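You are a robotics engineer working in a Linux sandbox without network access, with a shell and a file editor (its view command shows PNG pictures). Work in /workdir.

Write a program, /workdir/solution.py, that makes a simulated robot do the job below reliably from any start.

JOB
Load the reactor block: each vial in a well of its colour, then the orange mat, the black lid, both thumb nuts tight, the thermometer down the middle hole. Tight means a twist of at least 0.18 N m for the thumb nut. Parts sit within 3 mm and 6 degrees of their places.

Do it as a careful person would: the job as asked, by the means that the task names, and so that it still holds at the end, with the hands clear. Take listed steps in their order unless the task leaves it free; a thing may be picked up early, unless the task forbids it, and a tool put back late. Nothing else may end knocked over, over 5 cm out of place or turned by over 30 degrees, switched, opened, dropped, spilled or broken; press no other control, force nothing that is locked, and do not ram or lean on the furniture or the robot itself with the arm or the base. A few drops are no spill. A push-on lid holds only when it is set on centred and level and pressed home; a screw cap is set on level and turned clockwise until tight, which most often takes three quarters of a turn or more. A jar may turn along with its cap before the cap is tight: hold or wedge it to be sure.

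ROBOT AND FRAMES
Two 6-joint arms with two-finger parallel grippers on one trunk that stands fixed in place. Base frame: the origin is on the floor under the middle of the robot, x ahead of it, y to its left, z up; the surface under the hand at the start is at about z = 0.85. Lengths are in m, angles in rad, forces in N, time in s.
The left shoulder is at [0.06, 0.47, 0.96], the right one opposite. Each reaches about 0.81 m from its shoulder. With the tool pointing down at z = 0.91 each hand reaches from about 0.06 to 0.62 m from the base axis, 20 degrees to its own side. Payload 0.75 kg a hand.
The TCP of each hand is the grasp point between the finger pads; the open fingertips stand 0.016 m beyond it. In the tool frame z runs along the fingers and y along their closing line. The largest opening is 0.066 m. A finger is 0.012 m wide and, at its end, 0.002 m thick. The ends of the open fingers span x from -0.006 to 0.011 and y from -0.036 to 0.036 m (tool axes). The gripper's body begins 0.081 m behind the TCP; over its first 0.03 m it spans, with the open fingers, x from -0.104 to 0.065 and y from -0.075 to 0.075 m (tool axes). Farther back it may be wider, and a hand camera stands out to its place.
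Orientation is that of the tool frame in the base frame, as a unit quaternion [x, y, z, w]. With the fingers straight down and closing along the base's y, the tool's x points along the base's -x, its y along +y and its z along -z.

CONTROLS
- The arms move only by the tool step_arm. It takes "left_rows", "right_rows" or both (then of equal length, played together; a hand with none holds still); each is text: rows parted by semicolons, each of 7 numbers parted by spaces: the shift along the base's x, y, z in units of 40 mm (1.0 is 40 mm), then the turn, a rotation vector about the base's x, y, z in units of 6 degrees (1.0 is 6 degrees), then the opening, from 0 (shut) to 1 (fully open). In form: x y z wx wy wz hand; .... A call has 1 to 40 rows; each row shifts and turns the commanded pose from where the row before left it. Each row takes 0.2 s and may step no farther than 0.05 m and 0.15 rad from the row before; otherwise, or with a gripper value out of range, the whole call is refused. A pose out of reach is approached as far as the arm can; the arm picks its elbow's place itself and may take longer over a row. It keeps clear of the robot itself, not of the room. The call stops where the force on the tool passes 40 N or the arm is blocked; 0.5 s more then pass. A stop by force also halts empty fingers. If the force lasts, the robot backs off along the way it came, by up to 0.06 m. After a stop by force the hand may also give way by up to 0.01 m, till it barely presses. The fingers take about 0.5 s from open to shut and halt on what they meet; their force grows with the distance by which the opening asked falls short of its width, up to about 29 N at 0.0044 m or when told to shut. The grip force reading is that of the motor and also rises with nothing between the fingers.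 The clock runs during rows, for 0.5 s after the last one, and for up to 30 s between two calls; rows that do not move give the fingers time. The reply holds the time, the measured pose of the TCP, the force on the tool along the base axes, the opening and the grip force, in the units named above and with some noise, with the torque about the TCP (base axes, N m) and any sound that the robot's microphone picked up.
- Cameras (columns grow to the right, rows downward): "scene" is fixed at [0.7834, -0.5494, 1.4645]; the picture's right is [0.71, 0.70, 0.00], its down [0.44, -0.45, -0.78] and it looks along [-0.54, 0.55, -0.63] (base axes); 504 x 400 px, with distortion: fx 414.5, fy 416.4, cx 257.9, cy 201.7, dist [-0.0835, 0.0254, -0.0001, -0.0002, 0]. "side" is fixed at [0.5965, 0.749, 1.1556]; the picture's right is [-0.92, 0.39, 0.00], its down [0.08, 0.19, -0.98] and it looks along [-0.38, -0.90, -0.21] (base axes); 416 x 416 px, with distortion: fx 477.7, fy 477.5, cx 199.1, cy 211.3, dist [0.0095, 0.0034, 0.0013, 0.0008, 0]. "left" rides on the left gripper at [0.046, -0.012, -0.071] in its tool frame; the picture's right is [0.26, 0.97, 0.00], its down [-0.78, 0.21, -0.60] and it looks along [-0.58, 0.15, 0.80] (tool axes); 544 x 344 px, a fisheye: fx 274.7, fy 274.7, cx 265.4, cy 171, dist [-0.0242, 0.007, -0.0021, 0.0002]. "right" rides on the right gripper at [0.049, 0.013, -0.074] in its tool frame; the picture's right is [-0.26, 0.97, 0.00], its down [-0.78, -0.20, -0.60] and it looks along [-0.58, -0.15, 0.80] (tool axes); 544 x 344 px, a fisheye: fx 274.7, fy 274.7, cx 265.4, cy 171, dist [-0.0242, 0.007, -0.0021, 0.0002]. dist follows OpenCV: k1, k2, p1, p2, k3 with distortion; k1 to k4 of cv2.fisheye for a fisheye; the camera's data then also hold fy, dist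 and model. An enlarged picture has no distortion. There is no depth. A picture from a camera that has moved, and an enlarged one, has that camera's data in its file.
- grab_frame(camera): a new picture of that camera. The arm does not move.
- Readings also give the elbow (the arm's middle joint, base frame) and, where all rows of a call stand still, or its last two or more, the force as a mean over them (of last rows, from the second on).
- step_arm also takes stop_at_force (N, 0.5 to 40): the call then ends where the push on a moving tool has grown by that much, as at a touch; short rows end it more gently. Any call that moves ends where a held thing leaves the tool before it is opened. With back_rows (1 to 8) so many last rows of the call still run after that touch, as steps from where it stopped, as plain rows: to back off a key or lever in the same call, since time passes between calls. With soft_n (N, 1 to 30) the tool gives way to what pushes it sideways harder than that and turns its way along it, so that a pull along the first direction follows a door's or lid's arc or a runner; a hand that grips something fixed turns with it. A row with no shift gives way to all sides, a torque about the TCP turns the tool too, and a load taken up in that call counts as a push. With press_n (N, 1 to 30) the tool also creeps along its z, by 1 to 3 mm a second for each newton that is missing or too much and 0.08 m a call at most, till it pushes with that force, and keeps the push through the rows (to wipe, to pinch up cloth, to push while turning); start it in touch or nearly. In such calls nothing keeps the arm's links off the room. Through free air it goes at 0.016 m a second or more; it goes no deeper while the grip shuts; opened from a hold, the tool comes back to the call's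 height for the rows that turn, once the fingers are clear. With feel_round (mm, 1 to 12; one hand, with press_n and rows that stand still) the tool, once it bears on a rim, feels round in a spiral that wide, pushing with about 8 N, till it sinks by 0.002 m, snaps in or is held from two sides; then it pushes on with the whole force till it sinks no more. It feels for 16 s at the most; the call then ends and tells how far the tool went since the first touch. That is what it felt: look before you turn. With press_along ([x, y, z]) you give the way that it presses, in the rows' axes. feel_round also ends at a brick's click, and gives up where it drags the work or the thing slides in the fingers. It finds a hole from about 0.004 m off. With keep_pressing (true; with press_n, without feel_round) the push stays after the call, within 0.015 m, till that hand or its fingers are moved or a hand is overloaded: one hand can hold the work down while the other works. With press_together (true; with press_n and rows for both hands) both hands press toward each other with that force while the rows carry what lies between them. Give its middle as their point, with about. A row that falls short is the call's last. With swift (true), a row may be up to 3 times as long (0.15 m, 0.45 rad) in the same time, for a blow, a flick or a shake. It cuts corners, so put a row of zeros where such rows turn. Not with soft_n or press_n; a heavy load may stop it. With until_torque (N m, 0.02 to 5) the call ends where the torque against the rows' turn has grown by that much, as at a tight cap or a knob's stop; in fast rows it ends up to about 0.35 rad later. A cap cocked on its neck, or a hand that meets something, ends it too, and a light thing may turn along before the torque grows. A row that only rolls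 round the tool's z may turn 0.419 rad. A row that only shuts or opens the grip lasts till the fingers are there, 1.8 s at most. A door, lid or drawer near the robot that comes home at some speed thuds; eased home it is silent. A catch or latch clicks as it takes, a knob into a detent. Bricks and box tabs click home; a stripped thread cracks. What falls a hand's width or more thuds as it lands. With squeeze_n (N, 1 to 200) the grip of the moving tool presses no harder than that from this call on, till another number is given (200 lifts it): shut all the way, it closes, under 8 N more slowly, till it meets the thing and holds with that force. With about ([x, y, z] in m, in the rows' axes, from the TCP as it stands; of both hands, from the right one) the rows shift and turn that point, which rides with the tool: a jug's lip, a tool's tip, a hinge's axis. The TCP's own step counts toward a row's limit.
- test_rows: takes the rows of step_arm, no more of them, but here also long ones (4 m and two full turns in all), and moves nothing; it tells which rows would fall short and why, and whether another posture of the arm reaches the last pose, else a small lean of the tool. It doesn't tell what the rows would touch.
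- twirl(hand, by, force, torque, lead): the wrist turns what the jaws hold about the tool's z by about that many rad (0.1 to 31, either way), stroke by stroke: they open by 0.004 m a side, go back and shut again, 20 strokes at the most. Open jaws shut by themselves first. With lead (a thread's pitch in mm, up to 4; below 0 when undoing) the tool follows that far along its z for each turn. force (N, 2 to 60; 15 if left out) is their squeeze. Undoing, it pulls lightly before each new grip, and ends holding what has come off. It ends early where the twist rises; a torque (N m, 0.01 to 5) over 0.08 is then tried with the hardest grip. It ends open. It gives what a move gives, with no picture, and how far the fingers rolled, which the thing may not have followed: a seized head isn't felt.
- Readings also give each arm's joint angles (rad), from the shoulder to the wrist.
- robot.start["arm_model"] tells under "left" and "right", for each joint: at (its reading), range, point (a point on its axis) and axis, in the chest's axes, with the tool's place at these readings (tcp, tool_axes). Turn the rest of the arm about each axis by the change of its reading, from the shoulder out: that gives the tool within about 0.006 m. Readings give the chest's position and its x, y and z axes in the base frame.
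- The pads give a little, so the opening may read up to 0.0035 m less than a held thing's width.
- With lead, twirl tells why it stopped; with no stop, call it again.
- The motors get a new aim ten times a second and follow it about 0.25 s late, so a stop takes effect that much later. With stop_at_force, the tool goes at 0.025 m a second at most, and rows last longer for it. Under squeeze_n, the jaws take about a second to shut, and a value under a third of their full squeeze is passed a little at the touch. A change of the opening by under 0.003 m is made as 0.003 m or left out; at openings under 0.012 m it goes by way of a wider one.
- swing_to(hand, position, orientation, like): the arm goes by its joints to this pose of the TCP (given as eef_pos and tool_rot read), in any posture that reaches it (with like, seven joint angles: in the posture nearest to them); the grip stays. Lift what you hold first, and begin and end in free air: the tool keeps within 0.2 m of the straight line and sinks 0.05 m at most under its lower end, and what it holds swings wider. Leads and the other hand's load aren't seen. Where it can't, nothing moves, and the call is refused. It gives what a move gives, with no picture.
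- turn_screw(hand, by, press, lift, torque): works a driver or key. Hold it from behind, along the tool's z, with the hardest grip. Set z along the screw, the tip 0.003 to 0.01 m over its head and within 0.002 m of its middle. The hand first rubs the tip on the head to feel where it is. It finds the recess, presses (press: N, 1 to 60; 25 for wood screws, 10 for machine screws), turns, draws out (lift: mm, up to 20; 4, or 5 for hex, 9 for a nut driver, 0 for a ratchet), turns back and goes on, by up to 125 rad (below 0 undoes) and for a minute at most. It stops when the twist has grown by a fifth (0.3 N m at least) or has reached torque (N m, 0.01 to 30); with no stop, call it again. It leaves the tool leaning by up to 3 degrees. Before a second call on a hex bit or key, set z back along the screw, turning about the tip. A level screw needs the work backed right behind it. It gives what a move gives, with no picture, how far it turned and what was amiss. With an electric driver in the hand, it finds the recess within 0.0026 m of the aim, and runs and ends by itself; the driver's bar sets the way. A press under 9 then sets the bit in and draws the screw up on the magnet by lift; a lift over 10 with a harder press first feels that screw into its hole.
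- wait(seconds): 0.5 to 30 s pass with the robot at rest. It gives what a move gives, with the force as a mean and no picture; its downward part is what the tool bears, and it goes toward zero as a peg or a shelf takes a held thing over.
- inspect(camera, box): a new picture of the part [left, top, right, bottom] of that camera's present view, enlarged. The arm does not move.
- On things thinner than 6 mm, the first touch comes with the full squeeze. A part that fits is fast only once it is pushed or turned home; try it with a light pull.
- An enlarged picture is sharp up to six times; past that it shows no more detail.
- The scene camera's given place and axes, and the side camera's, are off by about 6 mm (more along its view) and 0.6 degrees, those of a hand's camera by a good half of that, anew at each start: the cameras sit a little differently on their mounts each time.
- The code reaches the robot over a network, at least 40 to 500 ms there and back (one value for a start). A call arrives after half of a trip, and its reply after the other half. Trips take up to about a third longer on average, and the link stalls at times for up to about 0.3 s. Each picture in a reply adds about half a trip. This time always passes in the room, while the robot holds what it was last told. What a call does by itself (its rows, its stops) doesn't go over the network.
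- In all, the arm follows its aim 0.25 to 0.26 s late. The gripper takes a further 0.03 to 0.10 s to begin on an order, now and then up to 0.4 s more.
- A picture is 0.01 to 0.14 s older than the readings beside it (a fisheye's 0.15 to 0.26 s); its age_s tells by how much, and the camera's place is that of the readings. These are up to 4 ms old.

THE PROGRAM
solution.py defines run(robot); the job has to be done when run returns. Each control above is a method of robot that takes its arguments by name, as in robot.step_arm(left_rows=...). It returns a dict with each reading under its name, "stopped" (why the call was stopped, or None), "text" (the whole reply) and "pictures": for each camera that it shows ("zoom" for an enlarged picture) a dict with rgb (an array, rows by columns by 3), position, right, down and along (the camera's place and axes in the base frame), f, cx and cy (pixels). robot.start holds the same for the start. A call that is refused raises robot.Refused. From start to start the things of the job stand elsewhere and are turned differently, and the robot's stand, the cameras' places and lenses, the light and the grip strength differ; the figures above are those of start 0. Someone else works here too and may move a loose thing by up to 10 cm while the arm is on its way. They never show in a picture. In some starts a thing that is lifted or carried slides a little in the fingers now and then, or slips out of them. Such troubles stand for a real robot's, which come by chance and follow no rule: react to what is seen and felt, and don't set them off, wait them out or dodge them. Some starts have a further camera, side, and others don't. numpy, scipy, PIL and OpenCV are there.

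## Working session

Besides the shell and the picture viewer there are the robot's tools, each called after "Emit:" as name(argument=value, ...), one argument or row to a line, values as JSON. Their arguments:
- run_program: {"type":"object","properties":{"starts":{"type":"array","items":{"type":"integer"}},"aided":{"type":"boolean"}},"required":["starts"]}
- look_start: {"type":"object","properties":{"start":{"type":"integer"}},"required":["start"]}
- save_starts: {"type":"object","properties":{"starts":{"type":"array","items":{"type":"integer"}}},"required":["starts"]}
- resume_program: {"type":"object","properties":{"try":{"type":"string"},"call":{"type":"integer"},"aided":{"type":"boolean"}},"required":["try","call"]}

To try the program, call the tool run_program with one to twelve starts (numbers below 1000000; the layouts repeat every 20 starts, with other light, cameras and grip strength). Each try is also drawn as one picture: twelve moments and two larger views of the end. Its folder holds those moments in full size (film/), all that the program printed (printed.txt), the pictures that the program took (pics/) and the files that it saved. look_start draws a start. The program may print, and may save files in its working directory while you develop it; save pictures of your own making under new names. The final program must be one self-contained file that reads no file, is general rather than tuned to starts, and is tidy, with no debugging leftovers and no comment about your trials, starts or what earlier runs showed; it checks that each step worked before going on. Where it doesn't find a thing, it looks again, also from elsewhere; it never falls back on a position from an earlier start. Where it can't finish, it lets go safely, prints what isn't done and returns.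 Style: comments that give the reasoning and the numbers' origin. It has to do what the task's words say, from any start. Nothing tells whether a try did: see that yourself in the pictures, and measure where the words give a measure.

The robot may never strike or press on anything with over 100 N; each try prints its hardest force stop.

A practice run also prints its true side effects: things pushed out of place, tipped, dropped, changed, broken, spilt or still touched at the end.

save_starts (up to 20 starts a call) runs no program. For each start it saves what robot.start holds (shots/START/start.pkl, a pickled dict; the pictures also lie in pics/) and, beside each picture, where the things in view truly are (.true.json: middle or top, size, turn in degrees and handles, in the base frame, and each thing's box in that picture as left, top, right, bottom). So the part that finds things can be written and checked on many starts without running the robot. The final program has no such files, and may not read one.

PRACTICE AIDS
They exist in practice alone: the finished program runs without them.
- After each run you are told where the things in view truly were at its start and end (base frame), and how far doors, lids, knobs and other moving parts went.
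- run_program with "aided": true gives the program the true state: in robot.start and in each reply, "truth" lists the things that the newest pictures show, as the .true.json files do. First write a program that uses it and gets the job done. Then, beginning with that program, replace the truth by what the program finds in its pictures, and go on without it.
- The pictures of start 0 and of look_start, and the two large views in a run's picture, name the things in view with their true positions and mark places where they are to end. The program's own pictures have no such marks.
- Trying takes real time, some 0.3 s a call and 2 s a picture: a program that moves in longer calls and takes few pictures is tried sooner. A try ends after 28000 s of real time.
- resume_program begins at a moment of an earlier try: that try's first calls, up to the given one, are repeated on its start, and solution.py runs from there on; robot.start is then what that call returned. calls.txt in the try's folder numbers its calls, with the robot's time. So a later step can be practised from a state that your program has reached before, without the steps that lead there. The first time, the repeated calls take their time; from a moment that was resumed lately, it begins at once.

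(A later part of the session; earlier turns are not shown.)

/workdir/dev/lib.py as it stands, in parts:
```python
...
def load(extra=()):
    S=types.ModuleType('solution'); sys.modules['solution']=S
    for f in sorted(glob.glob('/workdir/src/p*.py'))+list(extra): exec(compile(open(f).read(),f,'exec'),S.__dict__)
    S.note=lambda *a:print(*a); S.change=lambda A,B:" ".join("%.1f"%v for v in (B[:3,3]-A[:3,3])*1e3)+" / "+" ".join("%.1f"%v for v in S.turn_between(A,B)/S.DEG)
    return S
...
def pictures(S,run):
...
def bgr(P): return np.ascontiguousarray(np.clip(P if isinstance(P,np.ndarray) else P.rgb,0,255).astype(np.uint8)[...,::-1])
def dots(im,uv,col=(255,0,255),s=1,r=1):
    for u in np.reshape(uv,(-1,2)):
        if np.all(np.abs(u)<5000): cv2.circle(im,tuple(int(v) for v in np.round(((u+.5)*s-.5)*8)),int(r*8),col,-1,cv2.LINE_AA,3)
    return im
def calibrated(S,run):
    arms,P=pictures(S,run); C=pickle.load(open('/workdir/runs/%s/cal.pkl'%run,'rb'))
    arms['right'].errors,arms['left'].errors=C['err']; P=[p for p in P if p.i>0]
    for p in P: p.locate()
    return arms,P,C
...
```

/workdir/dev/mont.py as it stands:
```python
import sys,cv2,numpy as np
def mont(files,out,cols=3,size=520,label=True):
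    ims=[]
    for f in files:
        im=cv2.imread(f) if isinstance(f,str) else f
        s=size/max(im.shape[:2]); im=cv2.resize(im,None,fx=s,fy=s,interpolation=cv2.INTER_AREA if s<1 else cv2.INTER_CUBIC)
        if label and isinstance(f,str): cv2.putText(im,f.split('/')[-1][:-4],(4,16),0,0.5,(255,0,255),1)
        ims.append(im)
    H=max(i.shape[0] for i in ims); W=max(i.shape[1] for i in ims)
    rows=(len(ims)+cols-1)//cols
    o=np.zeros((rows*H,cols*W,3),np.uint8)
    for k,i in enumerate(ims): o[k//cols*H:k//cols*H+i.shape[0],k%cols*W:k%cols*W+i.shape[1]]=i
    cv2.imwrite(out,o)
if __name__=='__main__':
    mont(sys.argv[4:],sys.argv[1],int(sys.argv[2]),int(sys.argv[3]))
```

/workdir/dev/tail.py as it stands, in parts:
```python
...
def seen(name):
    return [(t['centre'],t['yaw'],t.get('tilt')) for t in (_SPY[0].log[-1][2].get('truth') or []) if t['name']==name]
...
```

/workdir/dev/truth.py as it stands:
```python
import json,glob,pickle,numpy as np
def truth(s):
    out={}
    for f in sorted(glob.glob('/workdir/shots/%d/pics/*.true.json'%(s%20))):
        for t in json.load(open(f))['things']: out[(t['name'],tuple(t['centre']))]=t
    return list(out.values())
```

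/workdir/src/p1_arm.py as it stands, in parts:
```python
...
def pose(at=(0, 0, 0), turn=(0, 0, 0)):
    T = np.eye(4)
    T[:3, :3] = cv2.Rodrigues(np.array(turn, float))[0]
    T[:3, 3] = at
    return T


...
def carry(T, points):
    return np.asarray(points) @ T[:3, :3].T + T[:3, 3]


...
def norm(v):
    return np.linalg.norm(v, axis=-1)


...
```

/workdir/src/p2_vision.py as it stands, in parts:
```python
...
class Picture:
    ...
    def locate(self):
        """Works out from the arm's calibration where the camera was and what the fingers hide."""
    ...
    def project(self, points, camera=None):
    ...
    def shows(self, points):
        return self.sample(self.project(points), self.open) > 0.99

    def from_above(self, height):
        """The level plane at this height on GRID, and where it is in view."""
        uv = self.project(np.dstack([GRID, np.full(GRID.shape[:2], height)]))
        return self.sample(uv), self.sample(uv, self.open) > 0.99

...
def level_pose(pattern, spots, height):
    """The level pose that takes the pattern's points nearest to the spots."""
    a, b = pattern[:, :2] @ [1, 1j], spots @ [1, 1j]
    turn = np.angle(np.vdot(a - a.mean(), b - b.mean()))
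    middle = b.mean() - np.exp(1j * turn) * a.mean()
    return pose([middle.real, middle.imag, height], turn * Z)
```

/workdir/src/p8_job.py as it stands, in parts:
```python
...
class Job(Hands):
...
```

```bash
cd /workdir; cat >> dev/lib.py <<'EOF'

def survey(S,run):
    """a Job with the cached calibration of a run, and its survey pictures"""
    arms,P=pictures(S,run); W=[p for p in P if p.lens is not None and p.i>0][:20]; C=pickle.load(open('/workdir/dev/cache/%s.pkl'%run,'rb'))
    arms['right'].errors,arms['left'].errors=C['err']
    for p in W: p.locate()
    job=S.Job([arms['right'],arms['left']]); job.block.pose,job.rack.pose=C['G']; job.block.colours=C['colours']
    return job,W
def true_poses(S,job,start):
    TT=truth(start); D={t['name']:np.array(t['centre']) for t in TT}; out=[]
    W=S.level_pose(np.array([D['reactor block'],D['thermometer']-[.084,.063,0]]),np.array([job.block.pose[:2,3],job.rack.pose[:2,3]]),0)
    for t in TT: out.append(({'seal mat':'orange mat','reactor lid':'black lid'}.get(t['name'],t['name']),S.carry(W,np.array(t['centre'])),t['yaw']+np.degrees(np.arctan2(W[1,0],W[0,0])),t.get('tilt',0),t['size']))
    return out
EOF
cat > dev/h1.py <<'EOF'
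from lib import *
S=load()
ims=[]
for run in sys.argv[1:]:
    job,W=survey(S,run)
    V=[p.from_above(.856) for p in W]
    rgb=np.array([v[0] for v in V]); seen=np.array([v[1] for v in V])
    m=np.ma.median(np.ma.masked_array(rgb,np.repeat(~seen[...,None],3,-1)),0).filled(0)
    im=bgr(m)[::-1,::-1].copy(); cnt=seen.sum(0)[::-1,::-1]
    for nm,c,yaw,tilt,size in true_poses(S,job,int(run.split('start')[1])):
        u=((S.AREA_HIGH-c[:2])*1000)[::-1]; dots(im,u,(255,0,255),1,1.5); print(run,nm,c,round(yaw),tilt,size) if len(sys.argv)==2 else 0
    ims+=[im,cv2.applyColorMap(np.uint8(cnt*12),cv2.COLORMAP_JET)]
cv2.imwrite('v/a.png',np.vstack([np.hstack(ims[k:k+2]) for k in range(0,len(ims),2)]))
EOF
cd /workdir; time python3 dev/h1.py 010_start33; python3 dev/h1.py 010_start33 010_start39; python3 -c "
import sys; sys.path.insert(0,'dev')
from truth import truth
import numpy as np
for s in range(20):
    T=truth(s); D={t['name']:np.array(t['centre']) for t in T}; r=D['thermometer']-[.084,.063,0]
    P=np.array([np.array(t['centre'])-r for t in T if t['name'] in('thumb nut',) or 'vial' in t['name']])
    print(s,len(T),'rack',r[:2].round(2),'block',(D['reactor block']-r)[:2].round(2),'mat',(D['seal mat']-r)[:2].round(2),'lid',(D['reactor lid']-r)[:2].round(2),'small',P[:,:2].min(0).round(2),P[:,:2].max(0).round(2),[round(t['yaw']) for t in T if t['name'] in('seal mat','reactor lid','reactor block')])
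"
```

```text
010_start33 reactor block [ 0.39 -0.06  0.89] -90 0 [0.208, 0.058, 0.083]
010_start33 red vial [0.46 0.28 0.87] -13 0 [0.015, 0.015, 0.045]
010_start33 yellow vial [0.4  0.24 0.87] 113 0 [0.015, 0.015, 0.045]
010_start33 green vial [0.39 0.28 0.87] -26 0 [0.015, 0.015, 0.045]
010_start33 blue vial [0.33 0.29 0.87] 104 0 [0.015, 0.015, 0.045]
010_start33 purple vial [0.35 0.07 0.87] 94 0 [0.015, 0.015, 0.045]
010_start33 blue vial [0.25 0.17 0.87] -46 0 [0.015, 0.015, 0.045]
010_start33 purple vial [0.25 0.26 0.87] -130 0 [0.015, 0.015, 0.045]
010_start33 red vial [0.45 0.06 0.87] 76 0 [0.015, 0.015, 0.045]
010_start33 yellow vial [0.31 0.11 0.88] -90 0 [0.015, 0.015, 0.045]
010_start33 green vial [0.41 0.06 0.87] -19 0 [0.015, 0.015, 0.045]
010_start33 orange mat [ 0.47 -0.11  0.86] -88 0 [0.208, 0.058, 0.005]
010_start33 black lid [ 0.28 -0.04  0.86] -93 0 [0.208, 0.058, 0.01]
010_start33 thermometer [0.47 0.2  0.9 ] -90 0 [0.027, 0.027, 0.069]
010_start33 thumb nut [0.29 0.08 0.86] -178 90 [0.027, 0.027, 0.016]
010_start33 thumb nut [0.45 0.14 0.88] -39 0 [0.027, 0.027, 0.016]
0 16 rack [0.38 0.03] block [ 0.01 -0.22] mat [ 0.12 -0.2 ] lid [-0.11 -0.21] small [-0.14 -0.07] [0.09 0.2 ] [-84, -85, -80]
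1 16 rack [0.38 0.13] block [ 0.  -0.2] mat [ 0.1  -0.24] lid [-0.1  -0.24] small [-0.14 -0.11] [0.08 0.2 ] [-88, -90, -100]
2 16 rack [0.38 0.08] block [-0.01 -0.22] mat [ 0.1  -0.25] lid [-0.1  -0.18] small [-0.14 -0.11] [0.08 0.16] [92, -92, -90]
3 16 rack [0.38 0.03] block [-0.01 -0.2 ] mat [ 0.09 -0.21] lid [-0.11 -0.19] small [-0.13 -0.08] [0.09 0.2 ] [-90, -96, -92]
4 16 rack [0.44 0.03] block [ 0.02 -0.24] mat [ 0.1 -0.2] lid [-0.11 -0.28] small [-0.14 -0.11] [0.1  0.16] [-89, -88, -84]
5 16 rack [0.44 0.03] block [-0.02 -0.23] mat [ 0.06 -0.23] lid [-0.11 -0.19] small [-0.15 -0.1 ] [0.1  0.22] [-90, -90, -92]
6 16 rack [0.38 0.18] block [-0.02 -0.22] mat [ 0.1  -0.23] lid [-0.12 -0.2 ] small [-0.14 -0.09] [0.08 0.14] [-87, -74, -91]
7 16 rack [0.44 0.08] block [-0.01 -0.24] mat [ 0.11 -0.24] lid [-0.11 -0.24] small [-0.14 -0.1 ] [0.08 0.17] [-97, -78, -93]
8 16 rack [0.38 0.03] block [-0.  -0.2] mat [ 0.11 -0.26] lid [-0.12 -0.19] small [-0.14 -0.11] [0.07 0.21] [-89, -90, -95]
9 16 rack [0.44 0.03] block [ 0.01 -0.21] mat [ 0.09 -0.24] lid [-0.09 -0.2 ] small [-0.15 -0.07] [0.08 0.18] [-88, -87, -97]
10 16 rack [ 0.44 -0.02] block [-0.02 -0.2 ] mat [ 0.12 -0.2 ] lid [-0.1 -0.2] small [-0.15 -0.06] [0.09 0.16] [-92, -86, -96]
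11 16 rack [ 0.38 -0.02] block [ 0.   -0.22] mat [ 0.11 -0.24] lid [-0.1 -0.3] small [-0.14 -0.08] [0.08 0.18] [-94, -95, -79]
12 16 rack [0.44 0.03] block [ 0.   -0.26] mat [ 0.12 -0.26] lid [-0.11 -0.24] small [-0.14 -0.08] [0.09 0.19] [103, -88, -85]
13 16 rack [0.38 0.13] block [ 0.01 -0.19] mat [ 0.09 -0.24] lid [-0.11 -0.18] small [-0.14 -0.08] [0.07 0.15] [-90, -88, -93]
14 16 rack [ 0.44 -0.02] block [ 0.  -0.2] mat [ 0.1 -0.2] lid [-0.11 -0.2 ] small [-0.15 -0.06] [0.08 0.18] [-85, -91, -95]
15 16 rack [0.38 0.08] block [ 0.01 -0.22] mat [ 0.11 -0.29] lid [-0.1  -0.29] small [-0.14 -0.09] [0.09 0.17] [-84, -96, -105]
16 16 rack [0.44 0.03] block [ 0.   -0.23] mat [ 0.12 -0.2 ] lid [-0.12 -0.24] small [-0.15 -0.09] [0.09 0.2 ] [-103, -82, -90]
17 16 rack [0.44 0.18] block [ 0.01 -0.19] mat [ 0.11 -0.18] lid [-0.1  -0.23] small [-0.14 -0.09] [0.09 0.19] [-90, -91, -88]
18 16 rack [0.48 0.08] block [ 0.01 -0.19] mat [ 0.12 -0.27] lid [-0.1  -0.25] small [-0.14 -0.1 ] [0.08 0.17] [-90, -101, -86]
19 16 rack [0.38 0.08] block [-0.01 -0.22] mat [ 0.1  -0.22] lid [-0.12 -0.22] small [-0.14 -0.09] [0.09 0.21] [-98, -94, -95]
real	0m2.769s
user	0m2.300s
sys	0m0.702s
```

View /workdir/v/a.png

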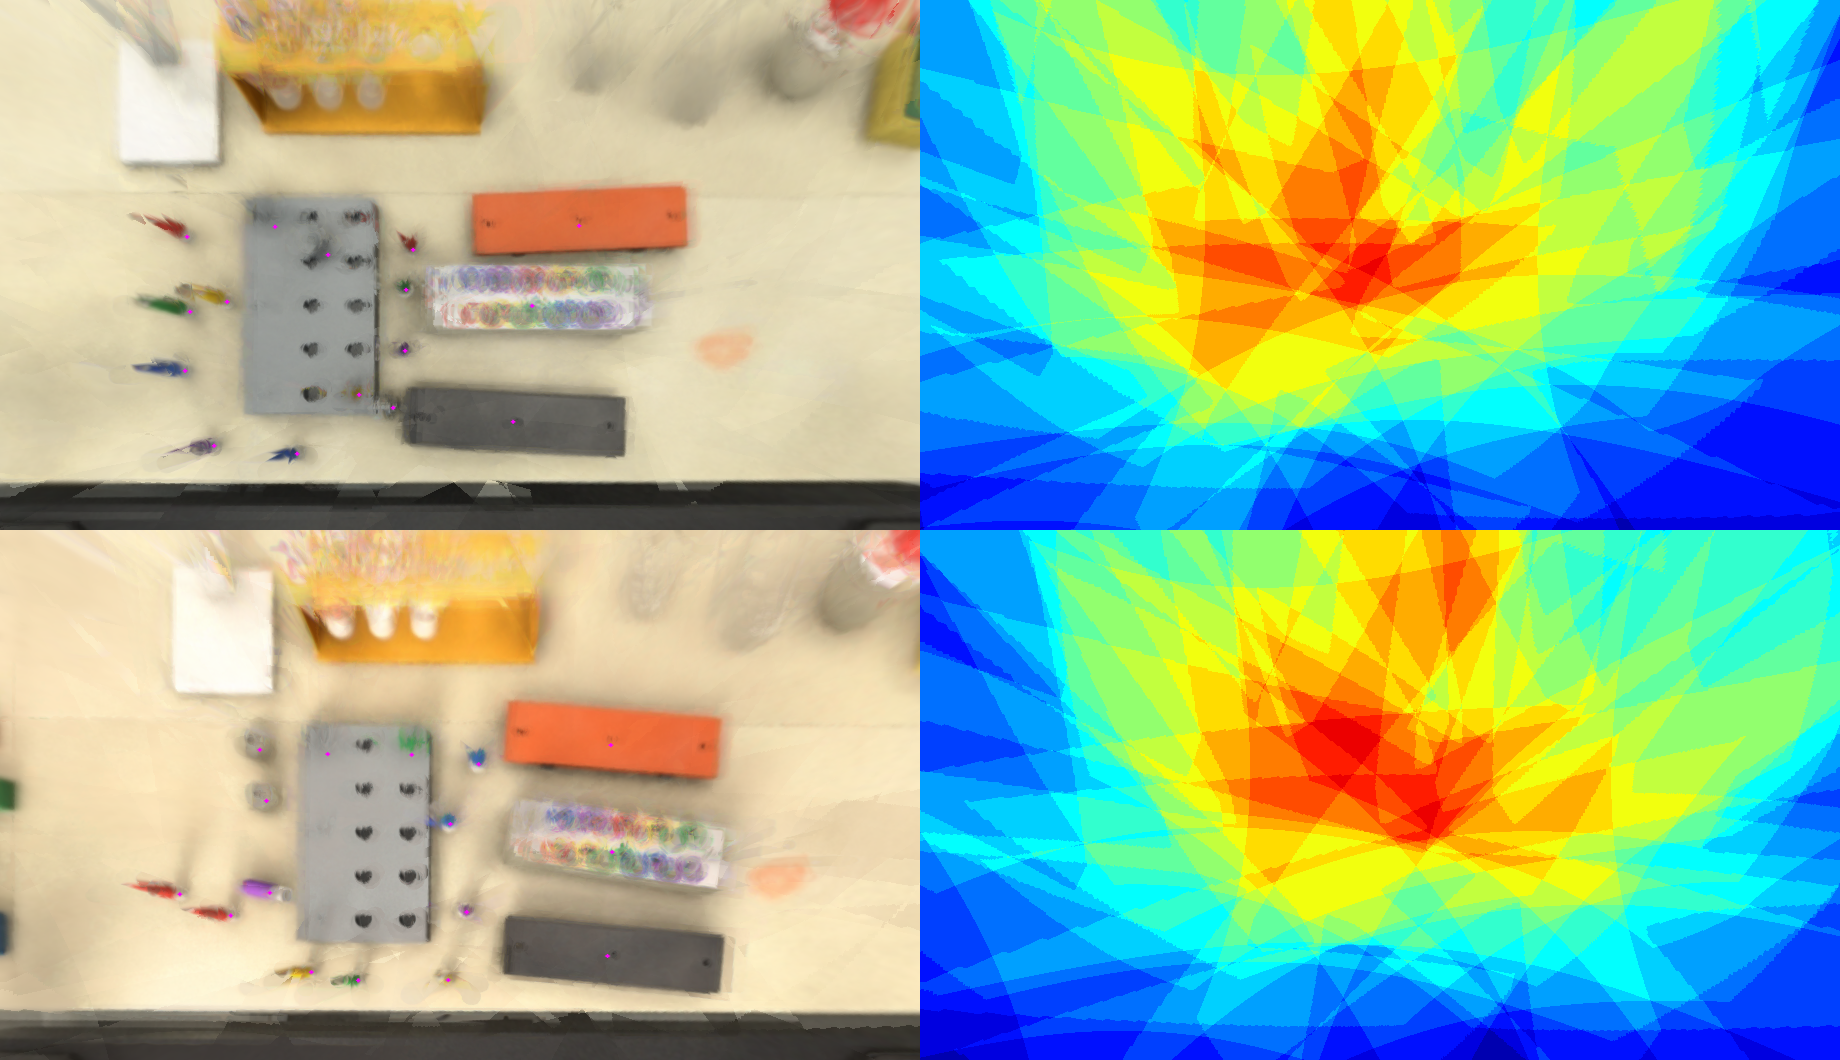

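```bash
cd /workdir; cat > dev/h2.py <<'EOF'
from lib import *
S=load()
rows=[]
for run in sys.argv[2:]:
    job,W=survey(S,run)
    for nm,c,yaw,tilt,size in true_poses(S,job,int(run.split('start')[1])):
        if (sys.argv[1]=='nut' and nm=='thumb nut') or (sys.argv[1]=='lying' and 'vial' in nm and tilt>3):
            row=[]
            for p in sorted(W,key=lambda p:S.norm(p.eye-c)):
                if p.shows(c[None])[0]:
                    uv=p.project(c[None])[0]; h=p.f*(.024 if nm=='thumb nut' else .034)/S.norm(p.eye-c); s=80/h
                    row.append(cv2.warpAffine(bgr(p),np.array([[s,0,80-s*uv[0]],[0,s,80-s*uv[1]]]),(160,160),flags=cv2.INTER_CUBIC))
            row=(row+[np.zeros((160,160,3),np.uint8)]*10)[:10]; r=np.hstack(row); cv2.putText(r,'%s %d'%(run[-2:],tilt),(2,14),0,.5,(255,0,255)); rows.append(r)
cv2.imwrite('v/a.png',np.vstack(rows))
EOF
python3 dev/h2.py nut 010_start33 010_start25 010_start24 010_start37 && echo ok
```

```text
ok
```

View /workdir/v/a.png

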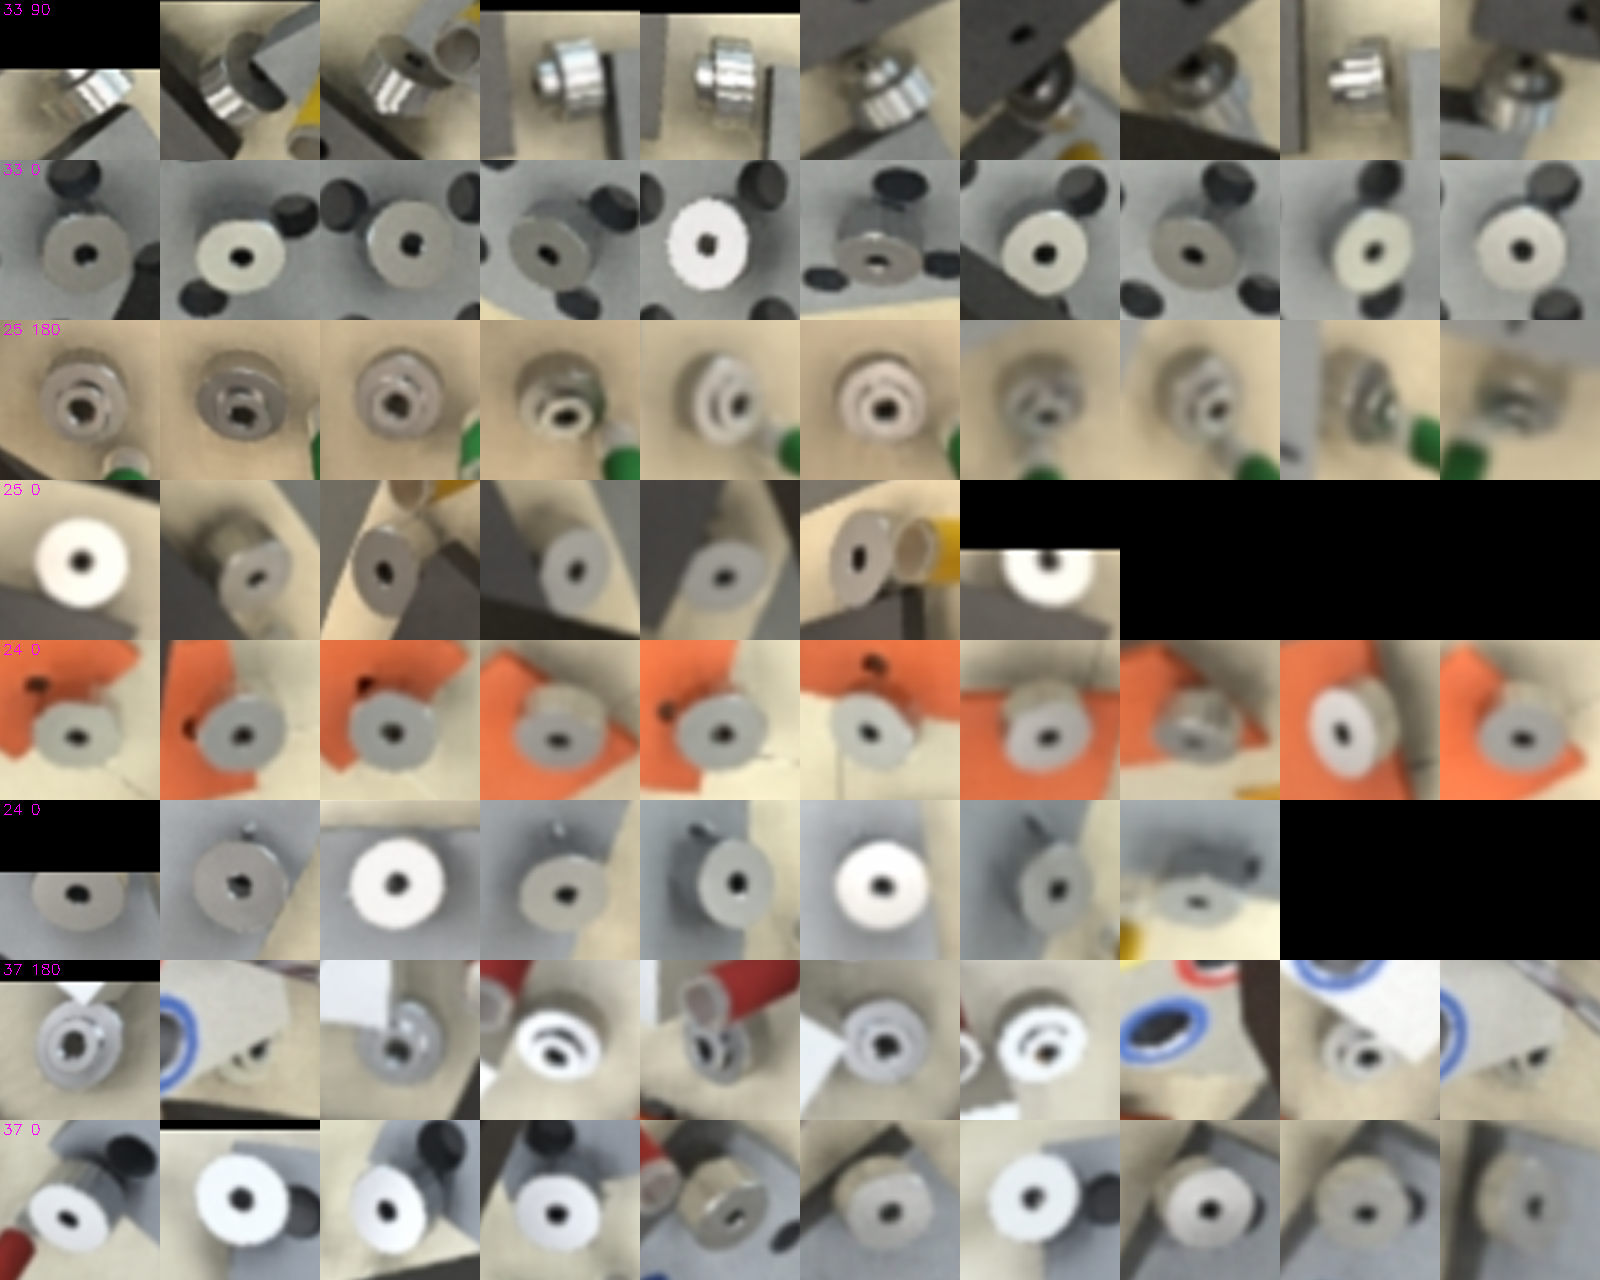

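```bash
cd /workdir; python3 -c "
import sys; sys.path.insert(0,'dev')
from truth import truth
for s in range(20):
    for t in truth(s):
        if ('vial' in t['name'] or 'nut' in t['name'] or 'mat' in t['name'] or 'lid' in t['name']) and (t.get('tilt',0)>1 or ('vial' in t['name'] and abs(t['centre'][2]-.8725)>.002) or ('nut' in t['name'] and abs(t['centre'][2]-.858)>.002)): print(s,t['name'],t['centre'],t.get('tilt'))
"; python3 dev/h2.py lying 010_start39 010_start34 && echo ok; cat runs/010_start39/notes.txt 2>/dev/null | head; cat dev/e6.py | head -40
```

```text
0 blue vial [0.301, 0.055, 0.876] 0
0 thumb nut [0.354, 0.098, 0.876] 0
1 blue vial [0.469, 0.155, 0.876] 0
1 purple vial [0.427, 0.113, 0.876] 0
2 thumb nut [0.34, 0.117, 0.876] 0
3 blue vial [0.427, 0.055, 0.876] 0
4 thumb nut [0.531, -0.062, 0.873] 0
4 thumb nut [0.366, 0.102, 0.876] 0
5 red vial [0.519, 0.013, 0.876] 0
5 thumb nut [0.434, 0.156, 0.858] 180
7 green vial [0.477, 0.105, 0.876] 0
7 thumb nut [0.367, 0.15, 0.876] 0
8 thumb nut [0.372, 0.057, 0.876] 0
9 thumb nut [0.383, -0.032, 0.858] 180
10 red vial [0.435, -0.037, 0.876] 0
10 thumb nut [0.528, -0.005, 0.876] 0
11 thumb nut [0.341, 0.021, 0.876] 0
12 red vial [0.435, 0.013, 0.876] 0
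12 thumb nut [0.529, 0.012, 0.876] 0
13 yellow vial [0.301, 0.113, 0.876] 0
13 thumb nut [0.288, 0.079, 0.862] 90
13 thumb nut [0.441, 0.144, 0.876] 0
14 thumb nut [0.338, 0.004, 0.876] 0
15 thumb nut [0.356, 0.099, 0.876] 0
16 thumb nut [0.521, 0.003, 0.876] 0
17 blue vial [0.393, 0.163, 0.876] 0
17 thumb nut [0.483, 0.094, 0.858] 180
17 thumb nut [0.35, 0.145, 0.876] 0
19 green vial [0.469, 0.063, 0.876] 0
19 purple vial [0.33, 0.204, 0.857] 91
ok
def survey(robot):
    arms=[Arm(robot,'right'),Arm(robot,'left')]
    grids=[Grid(.03,.03,.8843,.0126,vividness,.0094),Grid(.042,.042,.868,.00755,darkness,0)]
    P=[]
    for k,a in enumerate(arms):
        park(arms[1-k]); s=1-2*k
        for other,shift,head,lean,roll,d in SURVEY:
            j=(k+other)%2; g=grids[j]
            pt=(g.pose[:3,3] if g.pose is not None else np.array([.42,.13*(2*j-1),g.height]))+[*shift,0]
            T=view_pose(a,pt,s*head*DEG,lean*DEG,s*roll*DEG,d)
            if T is None: print('none',k,head); continue
            a.swing(T); P.append(a.look())
            for g in grids:
                if g.pose is None: g.search(P[-1])
    print(calibrate(arms,grids,P))
    return arms,grids,P
def park(a): a.swing(tool_pose([0.22,0.52*np.sign(a.shoulder[1]),1.08],0))
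def run(robot):
    arms,grids,P=survey(robot)
    TT={}
    for n,k,r in robot.log:
        for t in r.get('truth') or []: TT[(t['name'],round(t['centre'][0],2),round(t['centre'][1],2))]=t
    TT=list(TT.values())
    V=sorted([t for t in TT if 'vial' in t['name']],key=lambda t:-abs(t['tilt']))
    todo=V[:2]+[t for t in TT if 'vial' not in t['name']]
    notes=[]; last=arms[1]
    near=lambda t:min(arms,key=lambda a:norm(a.shoulder[:2]-t['centre'][:2]))
    for t in sorted(todo,key=lambda t:near(t).side):
        a=near(t); c=np.array(t['centre'])
        if a is not last: park(last); last=a
        r=max(t['size'])/2+.004
        if r>.1:
            c=c+.089*np.array([np.cos(t['yaw']*DEG),np.sin(t['yaw']*DEG),0]); r=.035
            if 'block' in t['name']: c[2]=.91
        for dh,lean in ((-50,10),(50,10),(0,30)):
            T=view_pose(a,c,a.bearing(c)+dh*DEG,lean*DEG,0,.17)
            if T is None: continue
            a.swing(T); p=a.look(c+r*np.r_[np.eye(3),-np.eye(3)]); notes.append((len(robot.log)-1,t))
    _pickle.dump(dict(err=[a.errors for a in arms],G=[g.pose for g in grids],notes=notes,truth=TT),open('cal.pkl','wb'))
```

```bash
cd /workdir; cat > dev/h3.py <<'EOF'
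from lib import *
S=load(); ims=[]
for run,want in(('010_start39','vial'),('010_start33','nut'),('010_start25','nut')):
    arms,P,C=calibrated(S,run); D={p.i:p for p in P}
    for i,t in C['notes']:
        if want in t['name'] and t['tilt']>3: ims.append(cv2.resize(bgr(D[i]),(420,420)))
ims+=[np.zeros((420,420,3),np.uint8)]*9
cv2.imwrite('v/a.png',np.vstack([np.hstack(ims[k:k+3]) for k in(0,3,6)]))
EOF
python3 dev/h3.py && echo ok
```

```text
ok
```

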